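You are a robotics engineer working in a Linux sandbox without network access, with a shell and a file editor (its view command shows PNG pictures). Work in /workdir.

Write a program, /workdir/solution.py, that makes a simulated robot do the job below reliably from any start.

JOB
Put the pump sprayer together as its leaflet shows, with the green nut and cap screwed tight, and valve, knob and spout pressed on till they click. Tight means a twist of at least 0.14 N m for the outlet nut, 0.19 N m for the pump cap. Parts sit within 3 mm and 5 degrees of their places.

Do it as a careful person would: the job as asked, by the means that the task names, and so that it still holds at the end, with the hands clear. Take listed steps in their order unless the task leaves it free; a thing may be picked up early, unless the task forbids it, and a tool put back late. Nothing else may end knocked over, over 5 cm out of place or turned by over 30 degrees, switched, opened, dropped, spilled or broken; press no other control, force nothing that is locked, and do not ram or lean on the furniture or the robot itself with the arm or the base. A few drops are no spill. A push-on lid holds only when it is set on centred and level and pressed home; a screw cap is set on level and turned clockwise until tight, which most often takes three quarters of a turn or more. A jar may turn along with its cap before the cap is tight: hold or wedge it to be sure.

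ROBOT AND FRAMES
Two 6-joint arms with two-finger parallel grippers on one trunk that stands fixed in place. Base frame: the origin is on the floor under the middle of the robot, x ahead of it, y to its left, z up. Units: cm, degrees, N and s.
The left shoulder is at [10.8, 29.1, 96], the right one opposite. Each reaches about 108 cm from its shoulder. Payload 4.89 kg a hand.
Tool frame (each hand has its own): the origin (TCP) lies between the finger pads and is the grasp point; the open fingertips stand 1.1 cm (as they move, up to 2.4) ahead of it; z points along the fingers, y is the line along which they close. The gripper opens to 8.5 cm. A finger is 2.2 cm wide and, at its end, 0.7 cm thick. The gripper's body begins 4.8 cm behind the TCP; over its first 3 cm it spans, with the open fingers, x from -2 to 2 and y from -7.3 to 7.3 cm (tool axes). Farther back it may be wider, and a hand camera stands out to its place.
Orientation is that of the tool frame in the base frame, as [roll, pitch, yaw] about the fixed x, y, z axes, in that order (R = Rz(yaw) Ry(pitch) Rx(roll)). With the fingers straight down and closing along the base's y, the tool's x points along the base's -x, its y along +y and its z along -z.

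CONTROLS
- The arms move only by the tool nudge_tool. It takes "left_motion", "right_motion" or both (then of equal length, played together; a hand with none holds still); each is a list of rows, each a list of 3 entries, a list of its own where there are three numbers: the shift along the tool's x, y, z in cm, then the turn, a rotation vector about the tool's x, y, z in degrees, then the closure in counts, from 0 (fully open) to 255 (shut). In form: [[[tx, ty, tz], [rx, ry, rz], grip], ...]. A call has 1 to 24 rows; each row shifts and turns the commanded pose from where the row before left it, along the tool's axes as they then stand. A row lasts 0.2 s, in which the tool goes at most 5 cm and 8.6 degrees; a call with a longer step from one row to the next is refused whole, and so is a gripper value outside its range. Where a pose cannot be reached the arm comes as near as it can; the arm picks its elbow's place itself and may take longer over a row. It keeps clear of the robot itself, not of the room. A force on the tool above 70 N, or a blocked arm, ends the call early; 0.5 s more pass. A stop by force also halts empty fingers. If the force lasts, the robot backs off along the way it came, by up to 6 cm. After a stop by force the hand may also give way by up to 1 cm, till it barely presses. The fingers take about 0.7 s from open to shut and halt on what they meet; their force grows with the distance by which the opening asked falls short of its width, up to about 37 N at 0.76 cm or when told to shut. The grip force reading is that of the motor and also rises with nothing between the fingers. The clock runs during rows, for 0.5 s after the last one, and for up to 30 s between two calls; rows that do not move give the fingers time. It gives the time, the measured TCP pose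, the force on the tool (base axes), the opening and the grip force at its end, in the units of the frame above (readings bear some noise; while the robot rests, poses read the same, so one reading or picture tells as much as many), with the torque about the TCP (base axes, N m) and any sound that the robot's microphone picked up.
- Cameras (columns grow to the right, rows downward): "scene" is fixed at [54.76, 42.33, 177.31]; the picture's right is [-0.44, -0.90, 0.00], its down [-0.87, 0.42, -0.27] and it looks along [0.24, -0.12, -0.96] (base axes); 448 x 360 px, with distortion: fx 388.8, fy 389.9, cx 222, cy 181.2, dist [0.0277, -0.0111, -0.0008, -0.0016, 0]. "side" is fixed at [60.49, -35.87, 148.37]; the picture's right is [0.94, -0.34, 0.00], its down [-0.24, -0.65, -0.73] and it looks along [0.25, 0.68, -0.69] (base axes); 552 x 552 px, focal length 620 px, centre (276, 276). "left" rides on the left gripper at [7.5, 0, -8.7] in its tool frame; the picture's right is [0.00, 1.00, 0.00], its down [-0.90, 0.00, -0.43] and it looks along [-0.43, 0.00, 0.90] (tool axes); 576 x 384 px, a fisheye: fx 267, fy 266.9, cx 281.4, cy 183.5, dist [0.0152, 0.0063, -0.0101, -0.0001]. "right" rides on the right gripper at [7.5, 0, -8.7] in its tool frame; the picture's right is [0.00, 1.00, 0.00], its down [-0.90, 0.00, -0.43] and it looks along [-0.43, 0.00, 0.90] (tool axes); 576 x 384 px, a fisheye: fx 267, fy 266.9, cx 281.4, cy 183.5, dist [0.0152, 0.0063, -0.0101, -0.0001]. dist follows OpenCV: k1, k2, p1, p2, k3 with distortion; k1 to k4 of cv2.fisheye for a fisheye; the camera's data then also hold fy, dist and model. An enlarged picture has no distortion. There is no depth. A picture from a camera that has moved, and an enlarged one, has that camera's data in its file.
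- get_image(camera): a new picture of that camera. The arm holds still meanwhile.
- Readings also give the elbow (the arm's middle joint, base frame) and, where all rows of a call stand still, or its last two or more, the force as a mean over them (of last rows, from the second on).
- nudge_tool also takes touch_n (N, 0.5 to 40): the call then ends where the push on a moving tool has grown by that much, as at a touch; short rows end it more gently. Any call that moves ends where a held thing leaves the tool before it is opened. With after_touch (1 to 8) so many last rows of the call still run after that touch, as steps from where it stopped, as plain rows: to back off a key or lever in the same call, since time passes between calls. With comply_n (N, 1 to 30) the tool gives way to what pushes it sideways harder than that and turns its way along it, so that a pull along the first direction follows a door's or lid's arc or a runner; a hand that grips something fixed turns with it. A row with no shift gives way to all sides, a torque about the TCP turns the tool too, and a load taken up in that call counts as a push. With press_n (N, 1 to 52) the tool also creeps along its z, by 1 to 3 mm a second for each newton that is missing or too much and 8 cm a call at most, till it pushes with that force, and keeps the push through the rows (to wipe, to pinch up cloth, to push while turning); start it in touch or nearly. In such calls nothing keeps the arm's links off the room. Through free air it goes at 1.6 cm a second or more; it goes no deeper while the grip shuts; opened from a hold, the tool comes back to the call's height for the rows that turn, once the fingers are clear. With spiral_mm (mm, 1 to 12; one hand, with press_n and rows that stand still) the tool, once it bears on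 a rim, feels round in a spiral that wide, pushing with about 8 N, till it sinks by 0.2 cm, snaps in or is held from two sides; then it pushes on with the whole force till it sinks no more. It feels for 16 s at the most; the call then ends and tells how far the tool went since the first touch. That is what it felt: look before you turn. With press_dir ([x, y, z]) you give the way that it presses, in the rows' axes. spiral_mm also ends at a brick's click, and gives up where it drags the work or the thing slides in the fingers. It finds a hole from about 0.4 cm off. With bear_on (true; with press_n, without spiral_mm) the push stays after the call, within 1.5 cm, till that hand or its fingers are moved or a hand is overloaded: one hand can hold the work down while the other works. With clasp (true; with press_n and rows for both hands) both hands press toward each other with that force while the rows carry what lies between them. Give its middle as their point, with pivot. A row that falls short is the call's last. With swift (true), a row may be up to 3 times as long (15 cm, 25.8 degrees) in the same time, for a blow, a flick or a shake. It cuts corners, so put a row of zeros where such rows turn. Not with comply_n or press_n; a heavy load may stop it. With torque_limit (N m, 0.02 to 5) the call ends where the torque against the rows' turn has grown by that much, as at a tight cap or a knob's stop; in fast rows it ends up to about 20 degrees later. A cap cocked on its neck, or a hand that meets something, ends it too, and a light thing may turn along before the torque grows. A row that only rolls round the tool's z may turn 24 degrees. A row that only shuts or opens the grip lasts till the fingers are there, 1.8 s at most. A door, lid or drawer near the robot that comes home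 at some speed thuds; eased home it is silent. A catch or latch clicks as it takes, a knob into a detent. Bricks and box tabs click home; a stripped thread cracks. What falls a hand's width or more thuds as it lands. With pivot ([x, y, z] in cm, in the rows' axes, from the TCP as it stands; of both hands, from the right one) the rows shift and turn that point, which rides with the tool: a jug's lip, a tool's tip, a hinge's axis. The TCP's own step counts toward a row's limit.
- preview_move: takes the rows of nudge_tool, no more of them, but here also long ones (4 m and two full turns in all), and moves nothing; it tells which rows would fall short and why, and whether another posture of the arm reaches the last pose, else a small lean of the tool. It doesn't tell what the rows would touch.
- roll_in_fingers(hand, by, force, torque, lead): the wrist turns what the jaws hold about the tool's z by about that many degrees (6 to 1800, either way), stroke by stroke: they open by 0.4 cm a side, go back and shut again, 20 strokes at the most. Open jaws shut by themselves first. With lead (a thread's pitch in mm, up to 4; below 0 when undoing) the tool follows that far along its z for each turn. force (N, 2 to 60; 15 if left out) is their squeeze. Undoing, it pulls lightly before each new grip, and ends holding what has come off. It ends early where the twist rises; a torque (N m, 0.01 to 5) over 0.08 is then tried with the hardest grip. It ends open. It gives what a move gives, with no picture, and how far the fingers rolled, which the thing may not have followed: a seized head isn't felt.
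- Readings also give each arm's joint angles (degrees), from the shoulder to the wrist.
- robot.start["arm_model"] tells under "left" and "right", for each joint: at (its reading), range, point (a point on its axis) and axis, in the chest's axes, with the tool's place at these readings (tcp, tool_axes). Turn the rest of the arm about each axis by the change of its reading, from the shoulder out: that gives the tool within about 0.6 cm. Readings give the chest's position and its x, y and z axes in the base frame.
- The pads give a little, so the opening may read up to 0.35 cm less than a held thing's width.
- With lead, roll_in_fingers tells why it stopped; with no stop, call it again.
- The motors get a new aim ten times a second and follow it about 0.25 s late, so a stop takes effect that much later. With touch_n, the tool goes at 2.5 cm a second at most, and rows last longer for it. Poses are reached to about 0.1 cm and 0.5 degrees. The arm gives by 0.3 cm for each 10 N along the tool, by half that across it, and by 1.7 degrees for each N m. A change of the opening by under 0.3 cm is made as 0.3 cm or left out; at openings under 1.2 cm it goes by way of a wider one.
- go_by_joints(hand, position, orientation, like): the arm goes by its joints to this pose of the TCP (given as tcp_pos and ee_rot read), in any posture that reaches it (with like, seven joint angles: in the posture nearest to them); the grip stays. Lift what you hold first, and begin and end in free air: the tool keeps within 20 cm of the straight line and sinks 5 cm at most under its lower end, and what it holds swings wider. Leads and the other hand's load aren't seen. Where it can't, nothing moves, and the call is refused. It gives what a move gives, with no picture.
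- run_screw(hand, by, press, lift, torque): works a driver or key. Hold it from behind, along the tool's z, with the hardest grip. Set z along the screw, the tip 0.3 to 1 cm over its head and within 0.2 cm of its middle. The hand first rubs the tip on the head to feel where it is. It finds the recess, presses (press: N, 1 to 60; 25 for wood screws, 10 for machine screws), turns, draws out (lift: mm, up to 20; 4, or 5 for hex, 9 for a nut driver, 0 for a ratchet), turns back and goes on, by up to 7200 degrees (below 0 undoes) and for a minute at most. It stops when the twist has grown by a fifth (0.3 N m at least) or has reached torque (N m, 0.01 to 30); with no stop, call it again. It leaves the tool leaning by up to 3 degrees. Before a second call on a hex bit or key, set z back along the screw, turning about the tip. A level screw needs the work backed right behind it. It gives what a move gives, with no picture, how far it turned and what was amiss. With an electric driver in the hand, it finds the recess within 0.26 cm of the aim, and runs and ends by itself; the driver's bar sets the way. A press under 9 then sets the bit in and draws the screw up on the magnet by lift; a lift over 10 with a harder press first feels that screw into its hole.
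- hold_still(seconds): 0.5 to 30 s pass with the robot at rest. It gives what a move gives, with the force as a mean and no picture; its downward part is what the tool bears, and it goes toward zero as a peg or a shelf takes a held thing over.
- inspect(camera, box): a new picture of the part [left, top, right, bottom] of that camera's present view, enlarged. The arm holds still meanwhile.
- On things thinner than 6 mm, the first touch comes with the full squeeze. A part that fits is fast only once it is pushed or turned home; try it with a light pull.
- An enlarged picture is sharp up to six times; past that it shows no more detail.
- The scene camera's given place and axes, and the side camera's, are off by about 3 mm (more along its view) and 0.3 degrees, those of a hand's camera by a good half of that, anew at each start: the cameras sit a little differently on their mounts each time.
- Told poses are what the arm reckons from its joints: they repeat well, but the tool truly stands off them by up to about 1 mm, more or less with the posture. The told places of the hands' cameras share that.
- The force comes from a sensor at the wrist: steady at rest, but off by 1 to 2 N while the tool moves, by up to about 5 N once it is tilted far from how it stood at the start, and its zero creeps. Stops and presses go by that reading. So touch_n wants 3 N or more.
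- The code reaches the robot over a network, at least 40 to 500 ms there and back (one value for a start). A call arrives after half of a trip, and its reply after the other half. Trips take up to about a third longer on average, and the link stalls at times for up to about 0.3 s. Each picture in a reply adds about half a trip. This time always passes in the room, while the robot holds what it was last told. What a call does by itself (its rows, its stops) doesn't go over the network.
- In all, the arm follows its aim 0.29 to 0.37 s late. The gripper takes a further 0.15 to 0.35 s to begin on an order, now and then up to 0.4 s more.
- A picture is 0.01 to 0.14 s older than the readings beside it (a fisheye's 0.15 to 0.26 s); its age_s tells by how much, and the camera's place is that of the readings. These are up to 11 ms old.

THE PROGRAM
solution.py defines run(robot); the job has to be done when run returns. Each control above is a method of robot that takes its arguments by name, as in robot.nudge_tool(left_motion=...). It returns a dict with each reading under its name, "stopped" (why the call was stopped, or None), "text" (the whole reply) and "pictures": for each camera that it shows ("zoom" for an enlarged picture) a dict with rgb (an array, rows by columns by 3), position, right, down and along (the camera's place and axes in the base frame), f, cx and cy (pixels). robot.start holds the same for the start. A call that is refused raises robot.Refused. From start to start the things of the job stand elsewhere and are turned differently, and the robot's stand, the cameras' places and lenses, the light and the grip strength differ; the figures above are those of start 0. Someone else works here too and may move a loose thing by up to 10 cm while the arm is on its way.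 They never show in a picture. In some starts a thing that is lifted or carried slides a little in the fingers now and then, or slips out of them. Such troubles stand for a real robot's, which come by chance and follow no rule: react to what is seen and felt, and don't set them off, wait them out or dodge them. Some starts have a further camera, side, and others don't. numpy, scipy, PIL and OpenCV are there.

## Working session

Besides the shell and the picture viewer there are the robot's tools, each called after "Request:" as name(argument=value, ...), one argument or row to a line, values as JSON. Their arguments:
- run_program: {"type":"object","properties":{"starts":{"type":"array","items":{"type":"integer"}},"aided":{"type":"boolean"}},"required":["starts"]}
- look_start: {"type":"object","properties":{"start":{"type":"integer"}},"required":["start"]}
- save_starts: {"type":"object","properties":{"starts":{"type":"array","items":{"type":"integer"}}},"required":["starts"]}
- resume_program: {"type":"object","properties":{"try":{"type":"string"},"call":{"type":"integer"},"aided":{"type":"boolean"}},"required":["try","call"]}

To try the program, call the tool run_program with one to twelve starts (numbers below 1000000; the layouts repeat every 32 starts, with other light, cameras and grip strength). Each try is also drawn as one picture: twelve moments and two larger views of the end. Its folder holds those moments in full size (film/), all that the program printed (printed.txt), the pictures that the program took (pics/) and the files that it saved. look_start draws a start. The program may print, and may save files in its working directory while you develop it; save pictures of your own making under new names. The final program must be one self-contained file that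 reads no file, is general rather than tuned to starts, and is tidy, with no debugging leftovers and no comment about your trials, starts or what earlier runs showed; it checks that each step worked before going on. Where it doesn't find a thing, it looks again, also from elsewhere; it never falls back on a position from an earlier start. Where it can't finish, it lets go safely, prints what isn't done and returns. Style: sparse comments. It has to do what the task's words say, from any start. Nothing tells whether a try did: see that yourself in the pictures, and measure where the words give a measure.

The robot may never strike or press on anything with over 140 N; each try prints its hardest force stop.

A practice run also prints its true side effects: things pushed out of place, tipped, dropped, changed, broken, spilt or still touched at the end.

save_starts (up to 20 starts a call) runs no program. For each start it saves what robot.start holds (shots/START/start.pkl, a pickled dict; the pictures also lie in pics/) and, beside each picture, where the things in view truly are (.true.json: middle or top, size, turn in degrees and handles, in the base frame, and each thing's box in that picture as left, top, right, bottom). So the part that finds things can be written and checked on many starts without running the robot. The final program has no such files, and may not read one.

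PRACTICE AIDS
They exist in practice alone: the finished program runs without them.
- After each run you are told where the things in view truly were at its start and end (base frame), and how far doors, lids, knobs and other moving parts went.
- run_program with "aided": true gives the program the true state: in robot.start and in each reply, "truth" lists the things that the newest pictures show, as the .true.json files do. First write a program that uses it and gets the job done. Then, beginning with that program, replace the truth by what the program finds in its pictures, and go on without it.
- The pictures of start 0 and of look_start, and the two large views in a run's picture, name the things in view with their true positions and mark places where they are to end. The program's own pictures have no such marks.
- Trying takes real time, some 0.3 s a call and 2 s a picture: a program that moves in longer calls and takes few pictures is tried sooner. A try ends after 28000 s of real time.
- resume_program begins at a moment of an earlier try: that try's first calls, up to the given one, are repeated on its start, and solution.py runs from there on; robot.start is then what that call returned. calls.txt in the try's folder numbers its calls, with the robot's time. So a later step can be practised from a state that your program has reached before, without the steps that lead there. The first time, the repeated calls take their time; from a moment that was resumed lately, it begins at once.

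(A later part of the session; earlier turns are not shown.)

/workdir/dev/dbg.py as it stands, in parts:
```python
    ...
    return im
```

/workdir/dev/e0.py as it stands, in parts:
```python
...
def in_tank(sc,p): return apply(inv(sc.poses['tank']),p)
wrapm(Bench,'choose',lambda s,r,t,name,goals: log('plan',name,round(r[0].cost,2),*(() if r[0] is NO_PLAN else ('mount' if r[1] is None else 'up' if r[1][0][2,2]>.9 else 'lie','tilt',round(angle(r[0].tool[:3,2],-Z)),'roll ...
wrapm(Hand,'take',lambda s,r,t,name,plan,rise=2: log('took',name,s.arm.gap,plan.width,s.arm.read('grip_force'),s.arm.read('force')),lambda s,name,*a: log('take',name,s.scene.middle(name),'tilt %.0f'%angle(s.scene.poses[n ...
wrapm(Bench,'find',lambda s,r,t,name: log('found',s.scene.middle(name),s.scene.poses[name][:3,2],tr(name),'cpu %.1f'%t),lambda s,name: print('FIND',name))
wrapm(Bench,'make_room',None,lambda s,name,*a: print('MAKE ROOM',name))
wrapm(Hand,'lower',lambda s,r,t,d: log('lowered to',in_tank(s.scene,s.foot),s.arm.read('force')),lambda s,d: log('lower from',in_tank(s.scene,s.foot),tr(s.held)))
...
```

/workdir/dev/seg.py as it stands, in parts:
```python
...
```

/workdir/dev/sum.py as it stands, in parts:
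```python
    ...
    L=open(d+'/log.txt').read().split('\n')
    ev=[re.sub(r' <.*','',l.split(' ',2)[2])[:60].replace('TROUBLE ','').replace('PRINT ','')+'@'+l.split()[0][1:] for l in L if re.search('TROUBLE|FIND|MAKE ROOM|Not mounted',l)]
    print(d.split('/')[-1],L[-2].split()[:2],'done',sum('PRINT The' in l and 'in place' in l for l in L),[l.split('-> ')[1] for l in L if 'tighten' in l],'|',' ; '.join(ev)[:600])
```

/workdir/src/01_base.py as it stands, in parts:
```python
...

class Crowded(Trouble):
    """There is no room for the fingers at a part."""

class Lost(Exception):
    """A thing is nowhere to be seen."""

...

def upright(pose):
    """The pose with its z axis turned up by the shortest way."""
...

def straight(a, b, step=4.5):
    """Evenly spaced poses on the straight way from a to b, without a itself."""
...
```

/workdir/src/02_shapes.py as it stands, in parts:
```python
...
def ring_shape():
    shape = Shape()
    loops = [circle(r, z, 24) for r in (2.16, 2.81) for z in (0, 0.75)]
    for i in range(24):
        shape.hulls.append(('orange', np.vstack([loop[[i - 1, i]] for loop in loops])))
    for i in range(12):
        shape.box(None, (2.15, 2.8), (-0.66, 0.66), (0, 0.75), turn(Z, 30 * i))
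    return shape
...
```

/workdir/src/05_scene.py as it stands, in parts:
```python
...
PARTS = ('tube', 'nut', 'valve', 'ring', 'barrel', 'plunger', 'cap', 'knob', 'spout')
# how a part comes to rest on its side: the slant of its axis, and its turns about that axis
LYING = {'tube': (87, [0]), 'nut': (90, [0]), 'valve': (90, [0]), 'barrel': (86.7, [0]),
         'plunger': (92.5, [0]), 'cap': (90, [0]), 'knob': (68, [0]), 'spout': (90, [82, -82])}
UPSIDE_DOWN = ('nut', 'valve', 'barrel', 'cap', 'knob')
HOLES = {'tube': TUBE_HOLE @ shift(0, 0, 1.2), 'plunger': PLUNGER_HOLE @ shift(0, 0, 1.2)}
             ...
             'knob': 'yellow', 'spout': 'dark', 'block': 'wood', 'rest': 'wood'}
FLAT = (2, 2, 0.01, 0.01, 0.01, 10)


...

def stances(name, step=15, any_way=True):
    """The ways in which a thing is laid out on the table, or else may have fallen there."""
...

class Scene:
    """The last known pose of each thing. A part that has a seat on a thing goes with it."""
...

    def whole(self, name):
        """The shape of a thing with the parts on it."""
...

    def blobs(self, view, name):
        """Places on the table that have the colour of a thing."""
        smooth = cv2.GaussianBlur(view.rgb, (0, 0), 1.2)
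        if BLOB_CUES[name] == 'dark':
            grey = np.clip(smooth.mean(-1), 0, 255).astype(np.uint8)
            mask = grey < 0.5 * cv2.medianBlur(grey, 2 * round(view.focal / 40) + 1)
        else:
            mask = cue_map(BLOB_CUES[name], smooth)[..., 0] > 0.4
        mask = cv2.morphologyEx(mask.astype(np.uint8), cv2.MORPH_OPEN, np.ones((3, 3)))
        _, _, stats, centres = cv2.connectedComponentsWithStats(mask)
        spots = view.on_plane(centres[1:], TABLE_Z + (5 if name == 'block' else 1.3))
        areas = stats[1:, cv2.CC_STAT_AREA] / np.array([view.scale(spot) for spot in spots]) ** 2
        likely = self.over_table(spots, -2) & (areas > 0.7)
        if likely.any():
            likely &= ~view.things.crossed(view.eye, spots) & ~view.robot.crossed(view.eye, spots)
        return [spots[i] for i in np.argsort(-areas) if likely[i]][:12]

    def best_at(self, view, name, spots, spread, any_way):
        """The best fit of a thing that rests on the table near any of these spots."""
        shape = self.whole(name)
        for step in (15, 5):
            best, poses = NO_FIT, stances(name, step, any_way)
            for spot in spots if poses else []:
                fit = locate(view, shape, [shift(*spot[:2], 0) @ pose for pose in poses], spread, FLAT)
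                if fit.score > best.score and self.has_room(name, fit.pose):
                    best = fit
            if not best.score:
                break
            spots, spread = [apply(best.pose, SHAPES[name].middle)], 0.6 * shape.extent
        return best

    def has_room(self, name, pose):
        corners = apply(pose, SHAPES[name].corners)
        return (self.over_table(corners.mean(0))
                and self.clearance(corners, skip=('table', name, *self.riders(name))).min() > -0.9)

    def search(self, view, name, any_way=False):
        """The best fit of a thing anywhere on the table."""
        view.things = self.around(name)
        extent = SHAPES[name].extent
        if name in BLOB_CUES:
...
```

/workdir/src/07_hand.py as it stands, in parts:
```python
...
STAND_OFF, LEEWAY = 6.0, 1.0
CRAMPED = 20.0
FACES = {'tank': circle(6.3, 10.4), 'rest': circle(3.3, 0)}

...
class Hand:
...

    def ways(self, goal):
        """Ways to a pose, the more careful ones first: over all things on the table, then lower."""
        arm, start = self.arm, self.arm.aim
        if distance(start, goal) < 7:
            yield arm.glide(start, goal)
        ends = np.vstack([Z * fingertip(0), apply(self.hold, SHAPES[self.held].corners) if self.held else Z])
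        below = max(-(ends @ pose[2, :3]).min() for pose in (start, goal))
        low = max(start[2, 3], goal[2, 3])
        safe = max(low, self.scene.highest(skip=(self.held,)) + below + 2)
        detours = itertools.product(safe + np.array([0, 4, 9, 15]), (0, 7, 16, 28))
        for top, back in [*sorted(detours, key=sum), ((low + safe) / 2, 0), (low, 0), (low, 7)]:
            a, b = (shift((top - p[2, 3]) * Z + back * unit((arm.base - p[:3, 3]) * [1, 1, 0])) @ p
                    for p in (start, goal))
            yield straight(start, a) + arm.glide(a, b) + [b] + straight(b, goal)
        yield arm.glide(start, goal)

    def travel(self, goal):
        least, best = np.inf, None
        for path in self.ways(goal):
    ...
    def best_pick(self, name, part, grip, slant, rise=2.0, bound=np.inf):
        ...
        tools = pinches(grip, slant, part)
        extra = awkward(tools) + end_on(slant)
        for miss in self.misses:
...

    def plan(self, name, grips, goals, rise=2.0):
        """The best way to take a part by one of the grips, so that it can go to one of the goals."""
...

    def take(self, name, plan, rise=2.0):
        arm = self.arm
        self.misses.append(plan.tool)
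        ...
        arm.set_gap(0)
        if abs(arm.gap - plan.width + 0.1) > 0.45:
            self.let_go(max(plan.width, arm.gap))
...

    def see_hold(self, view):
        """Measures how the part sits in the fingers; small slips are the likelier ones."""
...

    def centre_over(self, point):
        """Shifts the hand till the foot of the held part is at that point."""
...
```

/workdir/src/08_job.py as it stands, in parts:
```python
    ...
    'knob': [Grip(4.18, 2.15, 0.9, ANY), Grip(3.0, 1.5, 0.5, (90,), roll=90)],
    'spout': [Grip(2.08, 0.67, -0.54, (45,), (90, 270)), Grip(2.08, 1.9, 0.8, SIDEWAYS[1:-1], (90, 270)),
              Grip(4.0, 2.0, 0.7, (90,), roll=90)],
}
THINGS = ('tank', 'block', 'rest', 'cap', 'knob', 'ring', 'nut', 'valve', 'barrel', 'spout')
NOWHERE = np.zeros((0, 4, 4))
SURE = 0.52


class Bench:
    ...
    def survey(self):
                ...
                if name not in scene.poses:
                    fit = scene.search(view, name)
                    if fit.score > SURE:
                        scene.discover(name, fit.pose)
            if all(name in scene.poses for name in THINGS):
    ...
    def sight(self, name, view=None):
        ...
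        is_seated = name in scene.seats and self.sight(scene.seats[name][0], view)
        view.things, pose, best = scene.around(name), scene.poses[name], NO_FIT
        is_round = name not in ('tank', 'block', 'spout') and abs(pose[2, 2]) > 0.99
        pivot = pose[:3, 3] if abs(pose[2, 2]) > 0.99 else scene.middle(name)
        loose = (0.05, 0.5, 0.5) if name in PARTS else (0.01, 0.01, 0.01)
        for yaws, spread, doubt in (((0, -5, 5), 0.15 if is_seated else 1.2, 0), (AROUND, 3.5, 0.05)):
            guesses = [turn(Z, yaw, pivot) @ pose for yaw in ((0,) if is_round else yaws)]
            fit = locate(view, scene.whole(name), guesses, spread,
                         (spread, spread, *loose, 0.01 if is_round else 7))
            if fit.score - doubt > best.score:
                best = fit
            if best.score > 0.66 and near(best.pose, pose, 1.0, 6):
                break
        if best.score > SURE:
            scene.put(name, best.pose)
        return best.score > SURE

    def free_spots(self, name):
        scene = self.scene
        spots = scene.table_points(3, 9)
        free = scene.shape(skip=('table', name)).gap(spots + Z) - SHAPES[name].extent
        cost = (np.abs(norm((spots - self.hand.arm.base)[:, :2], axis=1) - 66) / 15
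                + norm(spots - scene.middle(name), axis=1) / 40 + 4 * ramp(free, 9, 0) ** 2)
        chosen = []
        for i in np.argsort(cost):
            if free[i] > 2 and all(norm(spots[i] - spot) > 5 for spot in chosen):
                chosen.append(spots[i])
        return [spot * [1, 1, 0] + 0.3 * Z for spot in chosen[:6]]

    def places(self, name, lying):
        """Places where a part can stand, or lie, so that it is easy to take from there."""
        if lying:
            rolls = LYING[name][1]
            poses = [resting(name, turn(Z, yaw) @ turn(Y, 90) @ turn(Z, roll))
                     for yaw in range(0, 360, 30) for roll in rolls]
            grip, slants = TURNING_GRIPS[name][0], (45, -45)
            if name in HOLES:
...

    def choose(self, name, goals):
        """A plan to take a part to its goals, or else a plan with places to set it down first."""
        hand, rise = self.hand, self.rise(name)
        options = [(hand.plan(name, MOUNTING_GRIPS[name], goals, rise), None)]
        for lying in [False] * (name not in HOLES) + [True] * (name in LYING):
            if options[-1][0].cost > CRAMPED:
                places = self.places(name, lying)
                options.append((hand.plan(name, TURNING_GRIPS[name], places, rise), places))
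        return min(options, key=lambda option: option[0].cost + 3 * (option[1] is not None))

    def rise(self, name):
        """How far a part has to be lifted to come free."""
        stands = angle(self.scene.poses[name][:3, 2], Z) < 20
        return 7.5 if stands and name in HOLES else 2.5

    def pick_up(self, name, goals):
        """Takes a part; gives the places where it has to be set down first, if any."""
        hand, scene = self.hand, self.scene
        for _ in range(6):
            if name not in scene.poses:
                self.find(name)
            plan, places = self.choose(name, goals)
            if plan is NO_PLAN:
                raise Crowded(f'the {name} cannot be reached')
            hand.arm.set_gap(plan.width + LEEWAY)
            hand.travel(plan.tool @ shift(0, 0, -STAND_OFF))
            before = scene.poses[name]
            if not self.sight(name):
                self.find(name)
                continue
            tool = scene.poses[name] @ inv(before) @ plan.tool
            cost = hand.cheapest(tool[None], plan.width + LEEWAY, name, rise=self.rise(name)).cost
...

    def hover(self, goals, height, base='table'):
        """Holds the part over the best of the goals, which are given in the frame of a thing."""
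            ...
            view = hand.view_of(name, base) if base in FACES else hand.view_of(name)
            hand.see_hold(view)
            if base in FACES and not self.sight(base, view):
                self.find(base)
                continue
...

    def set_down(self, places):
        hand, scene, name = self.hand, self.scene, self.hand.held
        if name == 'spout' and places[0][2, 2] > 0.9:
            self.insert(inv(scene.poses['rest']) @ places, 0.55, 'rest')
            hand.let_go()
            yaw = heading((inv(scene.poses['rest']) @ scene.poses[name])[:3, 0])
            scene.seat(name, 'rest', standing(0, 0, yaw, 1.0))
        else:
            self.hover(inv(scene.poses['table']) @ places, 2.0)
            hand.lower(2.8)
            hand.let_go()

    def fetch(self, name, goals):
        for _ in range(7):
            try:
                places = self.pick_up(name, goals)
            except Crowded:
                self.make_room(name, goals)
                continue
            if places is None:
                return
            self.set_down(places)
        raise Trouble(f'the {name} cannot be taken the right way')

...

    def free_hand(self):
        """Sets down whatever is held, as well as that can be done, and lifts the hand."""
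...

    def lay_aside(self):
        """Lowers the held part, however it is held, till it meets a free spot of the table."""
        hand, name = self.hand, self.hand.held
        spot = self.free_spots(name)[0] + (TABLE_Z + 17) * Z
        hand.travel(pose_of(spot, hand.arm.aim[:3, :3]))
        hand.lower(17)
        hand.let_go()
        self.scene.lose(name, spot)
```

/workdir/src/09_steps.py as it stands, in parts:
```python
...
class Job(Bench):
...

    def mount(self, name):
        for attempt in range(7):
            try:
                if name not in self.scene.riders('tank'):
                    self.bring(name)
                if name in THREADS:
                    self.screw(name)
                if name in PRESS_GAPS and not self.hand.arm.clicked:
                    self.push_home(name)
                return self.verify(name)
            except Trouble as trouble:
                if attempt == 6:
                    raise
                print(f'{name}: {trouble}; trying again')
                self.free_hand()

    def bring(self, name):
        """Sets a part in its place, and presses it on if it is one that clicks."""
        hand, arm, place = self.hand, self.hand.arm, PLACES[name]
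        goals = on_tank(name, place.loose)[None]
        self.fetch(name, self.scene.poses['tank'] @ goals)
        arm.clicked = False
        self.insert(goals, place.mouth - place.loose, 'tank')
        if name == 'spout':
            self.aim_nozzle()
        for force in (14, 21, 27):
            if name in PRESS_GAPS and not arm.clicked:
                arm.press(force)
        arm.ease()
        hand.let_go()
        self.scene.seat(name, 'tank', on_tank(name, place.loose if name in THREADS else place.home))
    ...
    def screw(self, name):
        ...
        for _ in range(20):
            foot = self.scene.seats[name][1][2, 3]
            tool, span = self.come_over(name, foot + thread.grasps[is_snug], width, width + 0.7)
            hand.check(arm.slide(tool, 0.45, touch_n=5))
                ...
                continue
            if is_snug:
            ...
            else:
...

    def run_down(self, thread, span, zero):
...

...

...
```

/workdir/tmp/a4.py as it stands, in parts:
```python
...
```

```bash
cd /workdir && python3 dev/seg.py 031_start15 8 58 200| grep -v "_tank" | head; ls runs/031_start15/ | grep "v00[2-5].*spout.jpg"; python3 - <<'E'
import json,glob
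for s in range(16):
    T={}
    for f in glob.glob('/workdir/shots/%d/pics/*.true.json'%s):
        d=json.load(open(f)); d=d if isinstance(d,list) else d.get('things',d)
        for t in d: T[t['name'].split()[-1]]=t
    import numpy as np
    print(s,' '.join('%s z%.1f t%s'%(k,T[k]['centre'][2]-72,T[k].get('tilt')) for k in ('spout','nut','valve','ring','knob','cap') if k in T), 'nearest to spout',sorted((round(float(np.linalg.norm(np.subtract(t['centre'],T['spout']['centre'])[:2])),1),k) for k,t in T.items() if 'centre' in t and k!='spout')[0] if 'spout' in T else '')
E
```

```text
#33 t45 survey cpu 38 {'tank': [0.4, -0.1], 'block': [0.5, -0.2], 'rest': [0.5, -0.1], 'cap': [0.5, -0.0], 'knob': [0.4, -0.1], 'ring': [0.5, -0.1], 'nut': [0.4, -0.0], 'valve': [0.5, -0.1], 'barrel':
#47 t77 PRINT FIND spout 
#49 t79 SEARCH 2.4s v0049_05_spout 0.58 d [0. 0. 0.] r [0. 0. 0.] 
#49 t79 found [75.6 21.93 72.85] [ 0.52 -0.86 0. ] truth@49 [75.7, 22.1, 72.7] tilt 66 yaw 40.0 cpu 2.4 
#49 t79 mount [-0.05 -0.28 -0.15 0.1 0.01 0.01] 
#49 t79 plan tube 2.2 mount tilt 10 roll -44 cpu 1.0 
#53 t91 fit v0053_06_block 0.73 d [-0.04 0.05 0. ] r [-0. -0. -0.2] 
#53 t91 fit v0053_07_tube 0.86 d [0. 0.01 0.01] r [-0. -0. 0.] 
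#53 t91 take tube [62.49 48.91 79.11] tilt 0 truth@53 [62.4, 48.9, 79.1] tilt 0 yaw -88.0 
#57 t98 took tube 1.68 1.7 30.0 [ 0.1 -0.1 0.1] 
v0049_05_spout.jpg
0 spout z0.9 t90 nut z1.4 t90 valve z1.2 t90 ring z0.4 t0 knob z1.5 t0 cap z1.5 t0 nearest to spout (15.5, 'tube')
1 spout z0.9 t90 nut z1.4 t90 valve z1.2 t90 ring z0.4 t0 knob z1.5 t0 cap z1.5 t0 nearest to spout (11.6, 'ring')
2 spout z0.9 t90 nut z1.4 t90 valve z1.2 t90 ring z0.4 t0 knob z1.5 t0 cap z1.5 t0 nearest to spout (12.8, 'ring')
3 spout z0.9 t90 nut z1.4 t90 valve z1.2 t90 ring z0.4 t0 knob z1.5 t0 cap z1.5 t0 nearest to spout (8.6, 'cap')
4 spout z0.9 t90 nut z1.4 t90 valve z1.2 t90 ring z0.4 t0 knob z1.5 t0 cap z1.5 t0 nearest to spout (9.0, 'knob')
5 spout z0.9 t90 nut z1.4 t90 valve z1.2 t90 ring z0.4 t0 knob z1.5 t0 cap z1.5 t0 nearest to spout (18.1, 'valve')
6 spout z0.9 t90 nut z1.4 t90 valve z1.2 t90 ring z0.4 t0 knob z1.5 t0 cap z1.5 t0 nearest to spout (5.0, 'ring')
7 spout z0.9 t90 nut z1.4 t90 valve z1.2 t90 ring z0.4 t0 knob z1.5 t0 cap z1.5 t0 nearest to spout (8.3, 'cap')
8 spout z0.9 t90 nut z1.4 t90 valve z1.2 t90 ring z0.4 t0 knob z1.5 t0 cap z1.5 t0 nearest to spout (8.0, 'nut')
9 spout z0.9 t90 nut z1.4 t90 valve z1.2 t90 ring z0.4 t0 knob z1.5 t0 cap z1.5 t0 nearest to spout (8.8, 'valve')
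10 spout z0.9 t90 nut z1.4 t90 valve z1.2 t90 ring z0.4 t0 knob z1.5 t0 cap z1.5 t0 nearest to spout (8.3, 'nut')
11 spout z0.9 t90 nut z1.4 t90 valve z1.2 t90 ring z0.4 t0 knob z1.5 t0 cap z1.5 t0 nearest to spout (10.0, 'rest')
12 spout z1.5 t93 nut z1.4 t90 valve z1.2 t90 ring z0.4 t0 knob z1.5 t0 cap z1.5 t0 nearest to spout (0.5, 'ring')
13 spout z0.9 t90 nut z1.4 t90 valve z1.2 t90 ring z0.4 t0 knob z1.5 t0 cap z1.5 t0 nearest to spout (9.1, 'rest')
14 spout z0.9 t90 nut z1.4 t90 valve z1.2 t90 ring z0.4 t0 knob z1.5 t0 cap z1.5 t0 nearest to spout (10.6, 'knob')
15 spout z0.7 t66 nut z1.4 t90 valve z1.2 t90 ring z0.4 t0 knob z1.5 t0 cap z1.5 t0 nearest to spout (4.3, 'ring')
```

```bash
cd /workdir && python3 mont.py tmp/m1.png 1 576 runs/031_start15/v0049_05_spout.jpg
```

```text
(no output)
```

View /workdir/tmp/m1.png

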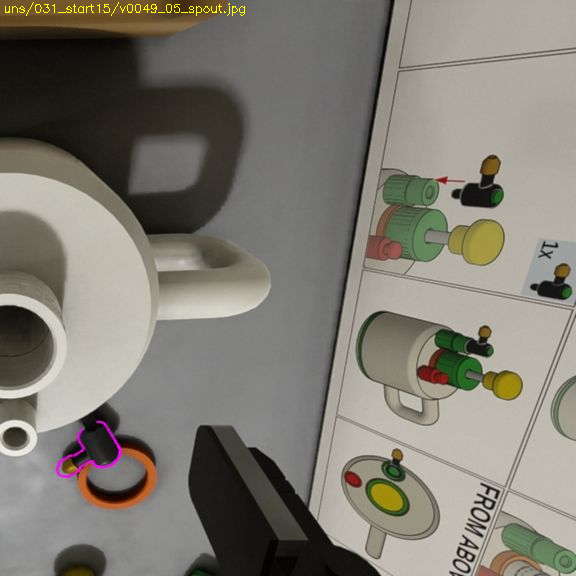

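```bash
cd /workdir && cp -r src tmp/src_031 && cat > tmp/e1.py <<'E'
exec(open('/workdir/tmp/ed.py').read())
between('src/01_base.py','def upright(','def straight(','')
sub('src/02_shapes.py',"""    loops = [circle(r, z, 24) for r in (2.16, 2.81) for z in (0, 0.75)]
""","""    section = (2.81, 0), (2.81, 0.8), (2.28, 0.8), (2.16, 0.65), (2.16, 0.15), (2.28, 0)
    loops = [circle(r, z, 24) for r, z in section]
""")
sub('src/02_shapes.py',"(-0.66, 0.66), (0, 0.75)","(-0.66, 0.66), (0, 0.8)")

f='src/05_scene.py'
between(f,"# how a part comes to rest","UPSIDE_DOWN","""# the slants of its axis at which a part can lie on the table
LYING = {'tube': [87], 'nut': [90, 98], 'valve': [90, 103.5], 'barrel': [86.7], 'plunger': [92.5],
         'cap': [90], 'knob': [68, 90], 'spout': [90]}
""")
sub(f,"FLAT = (2, 2, 0.01, 0.01, 0.01, 10)\n","""FLAT, FREE = (2, 2, 0.01, 0.01, 0.01, 10), (2, 2, 0.7, 10, 10, 10)
# scores of a fit: good enough to go by, and too good to look for a better one
SURE, CLEAR = 0.52, 0.66
""")
between(f,"def stances(","class Scene:",'''def on_side(name, slants, step):
    return [turn(Z, yaw) @ turn(Y, slant) @ turn(Z, roll) for yaw in range(0, 360, step)
            for slant in slants for roll in ((82, -82) if name == 'spout' else (0,))]


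def stances(name, step, any_way):
    """The ways in which a thing is laid out on the table, or else may have fallen there."""
    poses = [] if name in ('tube', 'spout') else [HOME]
    if name in ('tank', 'block'):
        poses = [turn(Z, yaw) for yaw in range(0, 360, step)]
    if any_way and name in UPSIDE_DOWN:
        poses.append(turn(X, 180))
    if name in LYING and (any_way or name in ('nut', 'valve', 'spout')):
        poses += on_side(name, LYING[name], step)
    return [resting(name, pose) for pose in poses]


@functools.lru_cache(None)
def tumbles(name):
    """Poses of a part that is turned every way about its middle, which is at the origin."""
    poses = []
    for slant in range(0, 91 if name == 'ring' else 181, 15):
        count = round(23 * np.sin(np.radians(slant))) + 1
        poses += [turn(Z, 360 * i / count) @ turn(Y, slant) @ turn(Z, roll) for i in range(count)
                  for roll in range(0, 360, 24 if name == 'spout' else 360)]
    return np.array(poses) @ shift(-SHAPES[name].middle)


def best_of(fits):
    return max(fits, key=lambda fit: fit.score, default=NO_FIT)


''')
sub(f,"""    def whole(self, name):""","""    def loose(self):
        return [part for part in PARTS if part in self.poses and part not in self.seats]

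    def is_covered(self, name):
        \"\"\"Whether another part lies on top of this one.\"\"\"
        skin = apply(self.poses[name], SHAPES[name].skin(0.5))
        lifted = np.vstack([skin + height * Z for height in (1.0, 1.8)])
        return any(SHAPES[part].gap(apply(inv(self.poses[part]), lifted)).min() < -0.3
                   for part in self.loose() if part != name and self.middle(part)[2] > self.middle(name)[2])

    def whole(self, name):""")
between(f,"    def blobs(",None,'''    def blobs(self, view, name):
        """Places on the table, the block or the tank that have the colour of a thing."""
        smooth = cv2.GaussianBlur(view.rgb, (0, 0), 1.2)
        if BLOB_CUES[name] == 'dark':
            grey = np.clip(smooth.mean(-1), 0, 255).astype(np.uint8)
            mask = grey < 0.5 * cv2.medianBlur(grey, 2 * round(view.focal / 40) + 1)
        else:
            mask = cue_map(BLOB_CUES[name], smooth)[..., 0] > 0.4
        mask = cv2.morphologyEx(mask.astype(np.uint8), cv2.MORPH_OPEN, np.ones((3, 3)))
        _, _, stats, centres = cv2.connectedComponentsWithStats(mask)
        over, places = (5 if name == 'block' else 1.3) * Z, []
        for i in 1 + np.argsort(-stats[1:, cv2.CC_STAT_AREA])[:60]:
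            for top in (0, 7.5, 10.4) if name in PARTS else (0,):
                spot = view.on_plane(centres[i], TABLE_Z + top + over[2])[None]
                borne = view.things.gap(spot - 1.2 * over) < 0.5 if top else self.over_table(spot, -2)
                hidden = view.things.crossed(view.eye, spot, -0.4) | view.robot.crossed(view.eye, spot)
                if borne & ~hidden and stats[i, cv2.CC_STAT_AREA] > 0.7 * view.scale(spot[0]) ** 2:
                    places.append(spot[0] - over)
        return places[:14]

    def has_room(self, name, fit):
        if not fit.score:
            return False
        corners = apply(fit.pose, SHAPES[name].corners)
        return (self.over_table(corners.mean(0)) and corners[:, 2].min() > TABLE_Z - 0.9
                and self.clearance(corners, skip=('table', name, *self.riders(name))).min() > -0.9)

    def search(self, view, name, any_way=False):
        """The best fit of a thing anywhere on the table; a part may also lean on other things."""
        view.things, shape = self.around(name), self.whole(name)

        def fit_at(spot, poses, spread, slack=FLAT):
            return locate(view, shape, [shift(spot - TABLE_Z * Z) @ pose for pose in poses], spread, slack)

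        extent = SHAPES[name].extent
        if name in BLOB_CUES:
            spots, spread = self.blobs(view, name), 1.5 + (1.2 if name == 'tube' else 0.4) * extent
        else:
            spots, spread = self.table_points(2 * extent, extent), 1.25 * extent
        rough = [(fit_at(spot, stances(name, 15, any_way), spread), spot) for spot in spots]
        rough = sorted(rough, key=lambda item: -item[0].score)[:3]
        fits = [fit_at(np.r_[apply(fit.pose, SHAPES[name].middle)[:2], spot[2]],
                       stances(name, 5, any_way), 0.6 * extent) for fit, spot in rough if fit.score > 0.3]
        best = best_of(fit for fit in fits if self.has_room(name, fit))
        for _, spot in rough if any_way and name in PARTS else ():
            if best.score < CLEAR:
                fit = fit_at(spot, [resting(name, pose) for pose in tumbles(name)], spread, FREE)
                if self.has_room(name, fit):
                    best = best_of([best, Fit(fit.pose, fit.score - 0.06)])
        return best
''')

f='src/07_hand.py'
between(f,"    def ways(","    def travel(",'''    def ways(self, goal):
        """Ways to a pose, best first: low with a part in the hand, else over all things on the table."""
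        arm, start = self.arm, self.arm.aim
        if self.held or distance(start, goal) < 7:
            yield arm.glide(start, goal)
        ends = np.vstack([Z * fingertip(0), apply(self.hold, SHAPES[self.held].corners) if self.held else Z])
        below = max(-(ends @ pose[2, :3]).min() for pose in (start, goal))
        low = max(start[2, 3], goal[2, 3])
        safe = max(low, self.scene.highest(skip=(self.held,)) + below + 2)
        over = sorted(itertools.product(safe + np.array([0, 4, 9, 15]), (0, 7, 16, 28)), key=sum)
        under = list(itertools.product(np.arange(low, safe, 4), (0, 7)))
        for top, back in under + over if self.held else over + under[::-1]:
            a, b = (shift((top - p[2, 3]) * Z + back * unit((arm.base - p[:3, 3]) * [1, 1, 0])) @ p
                    for p in (start, goal))
            yield straight(start, a) + arm.glide(a, b) + [b] + straight(b, goal)
        yield arm.glide(start, goal)

''')
sub(f,"""    def take(self, name, plan, rise=2.0):
""","""    def plan_clamp(self, name):
        \"\"\"The best way to clamp a part across its middle, however it lies.\"\"\"
        middle, best = self.scene.middle(name), NO_PLAN
        corners = apply(self.scene.poses[name], SHAPES[name].corners) - middle
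        for yaw in range(0, 180, 10):
            across = level(yaw + 90)
            low, high = (corners @ across).min(), (corners @ across).max()
            if high - low + LEEWAY < FULL_GAP:
                grip = Grip(high - low, 0, 0.6, range(-55, 56, 5), (yaw, yaw + 180))
                centre = shift(middle + across * (low + high) / 2)
                tools = np.concatenate([pinches(grip, slant, centre) for slant in grip.slants])
                extra = CLUMSY + awkward(tools) + self.shunned(tools) + grip.width / 4
                plan = self.cheapest(tools, grip.width + LEEWAY, name, extra, bound=best.cost)
                best = best if plan is NO_PLAN else plan._replace(width=grip.width)
        return best

    def take(self, name, plan, rise, is_exact):
""")
sub(f,"        if abs(arm.gap - plan.width + 0.1) > 0.45:","        if arm.gap < 0.35 or is_exact and abs(arm.gap - plan.width + 0.1) > 0.45:")
between(f,"        extra = awkward(tools) + end_on(slant)","    def plan(",'''        extra = awkward(tools) + end_on(slant) + self.shunned(tools)
        return self.cheapest(tools, grip.width + LEEWAY, name, extra, rise, bound=bound)

    def shunned(self, tools):
        """A cost for poses like those from which a part was missed before."""
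        return sum(3 * (np.abs(tools - miss)[:, :3].max(1) < (0.35, 0.35, 0.35, 1.0)).all(1)
                   for miss in self.misses)

''')
sub(f,"CRAMPED = 20.0\n","# costs for a grip that turns the part as it may, and for a pose with hardly any room\nCLUMSY, CRAMPED = 9.0, 20.0\n")
between(f,"    def see_hold(","    def centre_over(",'''    def see_hold(self, view, yaws=(0,)):
        """Measures how the part sits in the fingers; small slips are the likelier ones."""
        self.check()
        tool, shape = self.arm.pose, SHAPES[self.held]
        view.things = Shape()
        pads, wobble = (0, 0, fingertip(self.width) - 0.7), 3 if self.held in ('ring', 'spout') else 0.7
        best = NO_FIT
        for slips, spread, doubt in (((0,), 0.25, 0), (range(-30, 31, 3), 1.8, 0.15)):
            guesses = [tool @ turn(Y, slip, pads) @ self.hold @ turn(Z, yaw) for slip in slips for yaw in yaws]
            fit = locate(view, shape, guesses, spread, (0.3, 0.1, 0.15, wobble, 8, wobble), tool[:3, :3], False)
            if fit.score - doubt > best.score:
                best = fit
            if best.score > 0.7:
                break
        if best.score < (0.45 if self.held == 'spout' else 0.35):
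            raise Trouble(f'the {self.held} cannot be made out in the fingers')
        self.hold = inv(tool) @ best.pose
        self.scene.put(self.held, best.pose)

''')

f='src/08_job.py'
sub(f,"SURE = 0.52\n","")
sub(f,"""Grip(2.08, 1.9, 0.8, SIDEWAYS[1:-1], (90, 270)),
              Grip(4.0, 2.0, 0.7, (90,), roll=90)],""","""Grip(2.08, 1.05, 0.6, (75, 90), (90, 270))],""")
sub(f,"fit = scene.search(view, name)\n                    if fit.score > SURE:\n                        scene.discover","fit = scene.search(view, name, any_way=name == 'spout' or swing != 0)\n                    if fit.score > SURE:\n                        scene.discover")
between(f,"        view.things, pose, best = scene.around(name)","    def free_spots(",'''        view.things, pose, best = scene.around(name), scene.poses[name], NO_FIT
        stands, middle = abs(pose[2, 2]) > 0.99, scene.middle(name)
        is_round = stands and name not in ('tank', 'block', 'spout')
        loose = (0.05, 0.5, 0.5) if name in PARTS else (0.01, 0.01, 0.01)
        for yaws, spread, doubt in (((0, -5, 5), 0.15 if is_seated else 1.2, 0), (AROUND, 3.5, 0.05)):
            guesses = [turn(Z, yaw, pose[:3, 3] if stands else middle) @ pose
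                       for yaw in ((0,) if is_round else yaws)]
            fit = locate(view, scene.whole(name), guesses, spread,
                         (spread, spread, *loose, 0.01 if is_round else 7))
            if fit.score - doubt > best.score:
                best = fit
            if best.score > CLEAR and near(best.pose, pose, 1.0, 6):
                break
        if best.score < CLEAR and name in scene.loose():
            fit = locate(view, SHAPES[name], [pose, *shift(middle) @ tumbles(name)], 2.5, FREE, keep_height=False)
            if fit.score - 0.06 > best.score and scene.has_room(name, fit):
                x = pose[:3, 0] if name != 'spout' and angle(fit.pose[:3, 2], pose[:3, 2]) < 45 else fit.pose[:3, 0]
                best = Fit(frame(fit.pose[:3, 3], fit.pose[:3, 2], x), fit.score - 0.06)
        if best.score > SURE:
            scene.put(name, best.pose)
        return best.score > SURE

    def study(self, name):
        """Takes a close look at a part and at the parts right beside it."""
        hand, scene = self.hand, self.scene
        group = [part for part in scene.loose() if norm(scene.middle(part) - scene.middle(name)) < 6]
        hand.travel(hand.viewpoint(scene.middle(name), 9))
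        for part in sorted(group, key=lambda part: -scene.middle(part)[2]):
            self.sight(part)

''')
sub(f,"""            rolls = LYING[name][1]
            poses = [resting(name, turn(Z, yaw) @ turn(Y, 90) @ turn(Z, roll))
                     for yaw in range(0, 360, 30) for roll in rolls]
""","""            poses = [resting(name, pose) for pose in on_side(name, [90], 30)]
""")
between(f,"    def choose(","    def rise(",'''    def choose(self, name, goals):
        """A plan to take a part to its goals, or else a plan with places to set it down first."""
        hand, rise = self.hand, self.rise(name)
        if self.scene.is_covered(name):
            return NO_PLAN, None
        options = [(hand.plan(name, MOUNTING_GRIPS[name], goals, rise), None)]
        for lying in [False] * (name not in HOLES) + [True] * (name in LYING):
            if options[-1][0].cost > CRAMPED:
                places = self.places(name, lying)
                options.append((hand.plan(name, TURNING_GRIPS[name], places, rise), places))
        if options[-1][0].cost > CRAMPED and name not in self.scene.seats:
            options.append((hand.plan_clamp(name), ANYWHERE))
        return min(options, key=lambda option: option[0].cost + 3 * (option[1] is not None))

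    def blocker(self, name, goals, cost):
        """A loose part that had better be moved before another is taken at that cost."""
        scene, best = self.scene, None
        skin = apply(scene.poses[name], SHAPES[name].skin(1.0))
        gaps = {part: SHAPES[part].gap(apply(inv(scene.poses[part]), skin)).min()
                for part in scene.loose() if part != name}
        for part in sorted(gaps, key=gaps.get)[:3]:
            pose = scene.poses.pop(part)
            total = min(self.choose(name, goals)[0].cost, 5 * CRAMPED + gaps[part])
            scene.poses[part] = pose
            if total < cost and gaps[part] < 16:
                total += self.choose(part, NOWHERE)[0].cost
                if total < cost:
                    best, cost = part, total
        return best

''')
between(f,"    def pick_up(","    def hover(",'''    def pick_up(self, name, goals, may_clear=True):
        """Takes a part; gives the places where it has to be set down first, if any."""
        hand, scene, is_studied = self.hand, self.scene, False
        for _ in range(9):
            if name not in scene.poses:
                self.find(name)
            plan, places = self.choose(name, goals)
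            if plan.cost > CLUMSY and not is_studied:
                self.study(name)
                is_studied = True
                continue
            other = may_clear and plan.cost > CLUMSY and self.blocker(name, goals, plan.cost)
            if other:
                self.set_down(self.pick_up(other, NOWHERE, False))
                continue
            if plan is NO_PLAN:
                raise Trouble(f'there is no room to take the {name}')
            hand.arm.set_gap(plan.width + LEEWAY)
            hand.travel(plan.tool @ shift(0, 0, -STAND_OFF))
            before = scene.poses[name]
            if not self.sight(name):
                self.find(name)
                continue
            tool = scene.poses[name] @ inv(before) @ plan.tool
            cost = hand.cheapest(tool[None], plan.width + LEEWAY, name, rise=self.rise(name)).cost
            if near(tool, plan.tool, 1.5, 10) and cost < plan.cost + 3:
                hand.take(name, plan._replace(tool=tool), self.rise(name), places is not ANYWHERE)
                return places
        raise Trouble(f'the {name} cannot be made out')

''')
between(f,"    def set_down(","    def free_hand(",'''    def set_down(self, places):
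        hand, scene, name = self.hand, self.scene, self.hand.held
        if places is ANYWHERE:
            self.lay_aside()
        elif name == 'spout' and places[0][2, 2] > 0.9:
            self.insert(inv(scene.poses['rest']) @ places, 0.55, 'rest')
            hand.let_go()
            yaw = heading((inv(scene.poses['rest']) @ scene.poses[name])[:3, 0])
            scene.seat(name, 'rest', standing(0, 0, yaw, 1.0))
        else:
            self.hover(inv(scene.poses['table']) @ shift(0, 0, 0.6) @ places, 1.4)
            hand.lower(2.8)
            hand.let_go()

    def fetch(self, name, goals):
        for _ in range(7):
            places = self.pick_up(name, goals)
            if places is None:
                return
            self.set_down(places)
        raise Trouble(f'the {name} cannot be taken the right way')

''')
between(f,"    def lay_aside(",None,'''    def lay_aside(self):
        """Lowers the held part, however it is held, till it meets a free spot of the table."""
        hand, name = self.hand, self.hand.held
        size = 2 * SHAPES[name].extent
        tools = np.array([pose_of(spot + (TABLE_Z + size + 2) * Z, hand.arm.aim[:3, :3])
                          for spot in self.free_spots(name)])
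        opening = min(size, FULL_GAP - LEEWAY)
        tool = hand.cheapest(shift(0, 0, -size / 2) @ tools, opening + LEEWAY, name).tool
        hand.travel(tools[0] if tool is None else shift(0, 0, size / 2) @ tool)
        hand.lower(size + 2)
        hand.let_go(opening)
        self.scene.lose(name, hand.arm.pose[:3, 3])
''')
sub(f,"NOWHERE = np.zeros((0, 4, 4))\n","NOWHERE, ANYWHERE = np.zeros((0, 4, 4)), object()\n")
between('src/01_base.py','class Crowded(','class Lost(','')
sub('src/01_base.py','"""A thing is nowhere to be seen."""','"""A thing is nowhere to be seen."""')

f='src/09_steps.py'
between(f,"    def mount(","    def bring(",'''    def mount(self, name):
        scene, arm, place = self.scene, self.hand.arm, PLACES[name]
        arm.clicked = False
        for attempt in range(9):
            try:
                if name not in scene.riders('tank') and not self.fell_in(name):
                    self.bring(name)
                if name in THREADS:
                    self.screw(name)
                elif name in PRESS_GAPS and not arm.clicked:
                    self.push_home(name)
                return self.verify(name, place.home, is_fast=name in THREADS or arm.clicked)
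            except Trouble as trouble:
                if attempt == 8:
                    raise
                print(f'{name}: {trouble}; trying again')
                self.free_hand()

    def fell_in(self, name):
        """Whether a part that was lost over the tank has come down in its place."""
        scene, place = self.scene, PLACES[name]
        if name in scene.poses or norm((scene.last_seen[name] - scene.poses['tank'][:3, 3])[:2]) > 9:
            return False
        try:
            self.verify(name, place.loose if name in THREADS else place.home)
        except Trouble:
            return False
        return True

''')
sub(f,"            hand.see_hold(view)\n            if not self.sight('tank', view):\n                return","            hand.see_hold(view, (0, -5, 5, -10, 10, -16, 16))\n            if not self.sight('tank', view):\n                return")
sub(f,"""            foot = self.scene.seats[name][1][2, 3]
""","""            foot = self.scene.seats[name][1][2, 3]
""")
between(f,"            if is_snug:\n                went, torque","    def run_down(",'''            height = arm.pose[2, 3]
            if is_snug:
                went, torque = self.tighten(thread, min(span, 40), zero, thread.pushes[1] + more)
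            else:
                went, torque = self.run_down(thread, span, zero)
            has_slid = arm.pose[2, 3] < height - 0.3
            arm.ease()
            arm.set_gap(width + 0.7)
            hand.check(arm.lift(2))
            foot = max(PLACES[name].home, foot - thread.pitch * went / 360)
            self.scene.seat(name, 'tank', on_tank(name, foot))
            if torque > (1.15 if more else 1.35) * thread.tight:
                return
            if is_snug and torque > thread.snug:
                more = np.clip(more + (-2.5 if has_slid else 4), -4, 16)
            is_snug = int(torque >= thread.snug)
        raise Trouble(f'the {name} does not get tight')

''')
sub(f,"            if thread.snug < max(torques) < max(torques[:-2]) + 0.015:","            if 1.35 * thread.tight < max(torques) < max(torques[:-2]) + 0.015:")
sub(f,"            self.verify(name)\n            raise Trouble(f'the {name} does not click')","            self.verify(name, PLACES[name].loose)\n            raise Trouble(f'the {name} does not click')")
between(f,"    def verify(","    def stand_clear(",'''    def verify(self, name, height, is_fast=False):
        """Makes sure that a part is seen in its place; one that isn't, and isn't fast, counts as lost."""
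        hand, scene = self.hand, self.scene
        scene.seat(name, 'tank', on_tank(name, height))
        play = 0.2 if name == 'ring' else 0.04
        for roll in (None, 0, -100, 100):
            if roll is not None:
                hand.travel(hand.viewpoint(scene.middle(name) * [1, 1, 0] + (TABLE_Z + 15) * Z, 11, roll))
            view = hand.view_of('tank', name)
            if not self.sight('tank', view):
                self.find('tank')
                continue
            view.things, seat = scene.around(name), scene.poses[name]
            fit = best_of(refine([view], SHAPES[name], seat @ turn(Z, yaw), (play, play, 0.2, 1, 1, 5), reach=0.2 + play)
                          for yaw in ((0, -6, 6) if name == 'spout' else (0,)))
            if fit.score > 0.3 and near(fit.pose, seat, 0.26 + play, 5):
                return
        if not is_fast:
            scene.lose(name, scene.middle(name))
        raise Trouble(f'the {name} is not seen in its place')

''')
sub('dev/e0.py',"wrapm(Bench,'make_room',None,lambda s,name,*a: print('MAKE ROOM',name))","wrapm(Bench,'blocker',lambda s,r,t,name,*a: print('MAKE ROOM',name,r,'cpu %.0f'%t))\nwrapm(Bench,'study',None,lambda s,name: print('STUDY',name))")
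sub('dev/e0.py',"lambda s,r,t,name,plan,rise=2: log('took'","lambda s,r,t,name,plan,*a: log('took'")
sub('dev/e0.py',"'mount' if r[1] is None else","'mount' if r[1] is None else 'clamp' if r[1] is ANYWHERE else")
sub('dev/sum.py',"MAKE ROOM|","MAKE ROOM|STUDY|DROP|")
E
python3 tmp/e1.py && python3 tmp/a4.py && cat > tmp/a7.py <<'E'
exec(open('/workdir/dev/lib.py').read())
for p in sorted(glob.glob('runs/031_start*/v*_ring.pkl')):
    v,n,_,a,pose=shot(p)
    if a[1]==0 and len(a[0])==1:
        seat=a[0][0]; f=refine([v],SHAPES['ring'],seat,(.2,.2,.2,1,1,5),reach=.4)
        print(p[9:-9],'%.2f'%f.score,(f.pose-seat)[:3,3],rotation_between(seat,f.pose)[:2].round(1),end=' | ')
E
python3 tmp/a7.py
```

```text
start0/v0211_36 0.62 [ 0.06  0.05 -0.02] [0. 0.] | start1/v0218_39 0.69 [ 0.03  0.05 -0.04] [ 0. -0.] | start13/v0227_43 0.70 [ 0.01  0.03 -0.03] [-0.  0.] | start15/v0340_62 0.80 [-0.17 -0.08 -0.05] [-0. -0.] | start15/v0343_64 0.78 [-0.16 -0.07 -0.04] [ 0.  -0.1] | start15/v0346_66 0.72 [-0.17 -0.06 -0.05] [0. 0.] | start15/v0350_68 0.75 [-0.17 -0.08 -0.04] [-0.  0.] | start2/v0226_45 0.69 [ 0.01  0.14 -0.02] [0. 0.] | start2/v0229_47 0.68 [0.01 0.14 0.  ] [0. 0.] | start2/v0232_49 0.85 [-0.    0.14 -0.01] [-0.   0.1] | start3/v0208_39 0.67 [ 0.1   0.1  -0.03] [-0. -0.] | start3/v0211_41 0.79 [ 0.08  0.11 -0.01] [ 0.1 -0. ] | start5/v0222_38 0.71 [-0.05  0.11 -0.04] [ 0. -0.] | start5/v0225_40 0.73 [-0.05  0.11 -0.03] [0. 0.] | start5/v0228_42 0.84 [-0.06  0.11 -0.01] [-0.1  0.1] | start5/v0232_44 0.73 [-0.07  0.09 -0.03] [0.1 0.1] | start6/v0225_45 0.73 [-0.14 -0.02 -0.02] [-0.  0.] | start6/v0228_47 0.62 [-0.13 -0.03 -0.04] [ 0. -0.] | start7/v0258_51 0.63 [-0.03 -0.01 -0.02] [0. 0.] | 
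```

```bash
cd /workdir && ls runs/030_start4/ | grep "v02[1-9].*jpg" | head -8; cat > tmp/a8.py <<'E'
exec(open('/workdir/dev/lib.py').read())
ims=[]
def T(f,*a,**k):
    t=time.process_time(); r=f(*a,**k); return r,round(time.process_time()-t,1)
j,h,sc=offline('runs/031_start10/state_tube.pkl'); goals=sc.poses['tank']@on_tank('nut',11.35)[None]
(p,pl),t=T(j.choose,'nut',goals); print('10 nut',p.cost,pl is ANYWHERE,t); print(T(j.blocker,'nut',goals,p.cost))
j,h,sc=offline('runs/031_start12/state_valve.pkl'); goals=sc.poses['tank']@on_tank('ring',12.85)[None]
print('covered',sc.is_covered('ring'),sc.is_covered('spout'))
v,n,_,a,pose=shot('runs/031_start12/v0218_38_ring.pkl')
print(T(j.sight,'spout',v),sc.middle('spout'),sc.poses['spout'][:3,2]); ims.append(draw(v,[(SHAPES['spout'],sc.poses['spout'])]))
(p,pl),t=T(j.choose,'spout',NOWHERE); print('12 spout',p.cost,pl is ANYWHERE,t);  print(T(j.blocker,'ring',goals,np.inf))
j,h,sc=offline('runs/031_start15/state_cal.pkl'); v,n,_,a,pose=shot('runs/031_start15/v0049_05_spout.pkl'); sc.poses.pop('spout')
f,t=T(sc.search,v,'spout',True); print(f.score,t,apply(f.pose,SHAPES['spout'].middle),angle(f.pose[:3,2],Z)); ims.append(draw(v,[(SHAPES['spout'],f.pose)]))
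sc.put('spout',f.pose); print('covered',sc.is_covered('ring')); (p,pl),t=T(j.choose,'spout',NOWHERE); print('15 spout',p.cost,pl is ANYWHERE,t)
j,h,sc=offline('runs/030_start4/state_valve.pkl'); sc.poses.pop('ring')
for p in sorted(glob.glob('runs/030_start4/v02[1-9]*ring.pkl'))[:3]:
    v=shot(p)[0]; f,t=T(sc.search,v,'ring',True); print(p,f.score,t,f.pose is not None and (apply(f.pose,SHAPES['ring'].middle),angle(f.pose[:3,2],Z)))
    ims.append(cv2.resize(draw(v,[(SHAPES['ring'],f.pose)]),(576,576)))
    if f.score>SURE:
        sc.put('ring',f.pose); (p,pl),t=T(j.choose,'ring',NOWHERE); print('  ring',p.cost,pl is ANYWHERE,p.width,t); sc.poses.pop('ring')
cv2.imwrite('tmp/m1.png',cv2.resize(np.hstack(ims),None,fx=.6,fy=.6,interpolation=cv2.INTER_AREA))
E
python3 tmp/a8.py
```

```text
v0211_39_ring.jpg
v0222_40_ring.jpg
v0225_41_ring.jpg
v0235_42_ring.jpg
v0238_43_ring.jpg
v0241_44_ring.jpg
v0244_45_ring.jpg
v0247_46_ring.jpg
10 nut inf False 1.7
('barrel', 6.7)
covered True False
(np.False_, 16.4) [81.84  6.5  72.85] [ 0.46  0.89 -0.  ]
12 spout 12.536446698336803 True 4.0
('spout', 3.8)
0.5590785608852957 65.5 [75.6  21.93 72.85] 89.99999681804161
covered False
15 spout 6.080543255501487 False 0.1
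runs/030_start4/v0211_39_ring.pkl 0.7468345588156351 0.2 (array([ 46.27, -42.  ,  72.4 ]), np.float64(3.0806916911985116e-05))
  ring 1.265434892396957 False 0.9 0.2
runs/030_start4/v0222_40_ring.pkl 0.6249583640718626 3.4 (array([ 70.37, -41.65,  74.62]), np.float64(61.345662680046225))
  ring inf False 0 0.7
runs/030_start4/v0225_41_ring.pkl 0.42536105616798764 3.2 (array([ 86.47, -29.53,  82.15]), np.float64(61.917874192394635))
```

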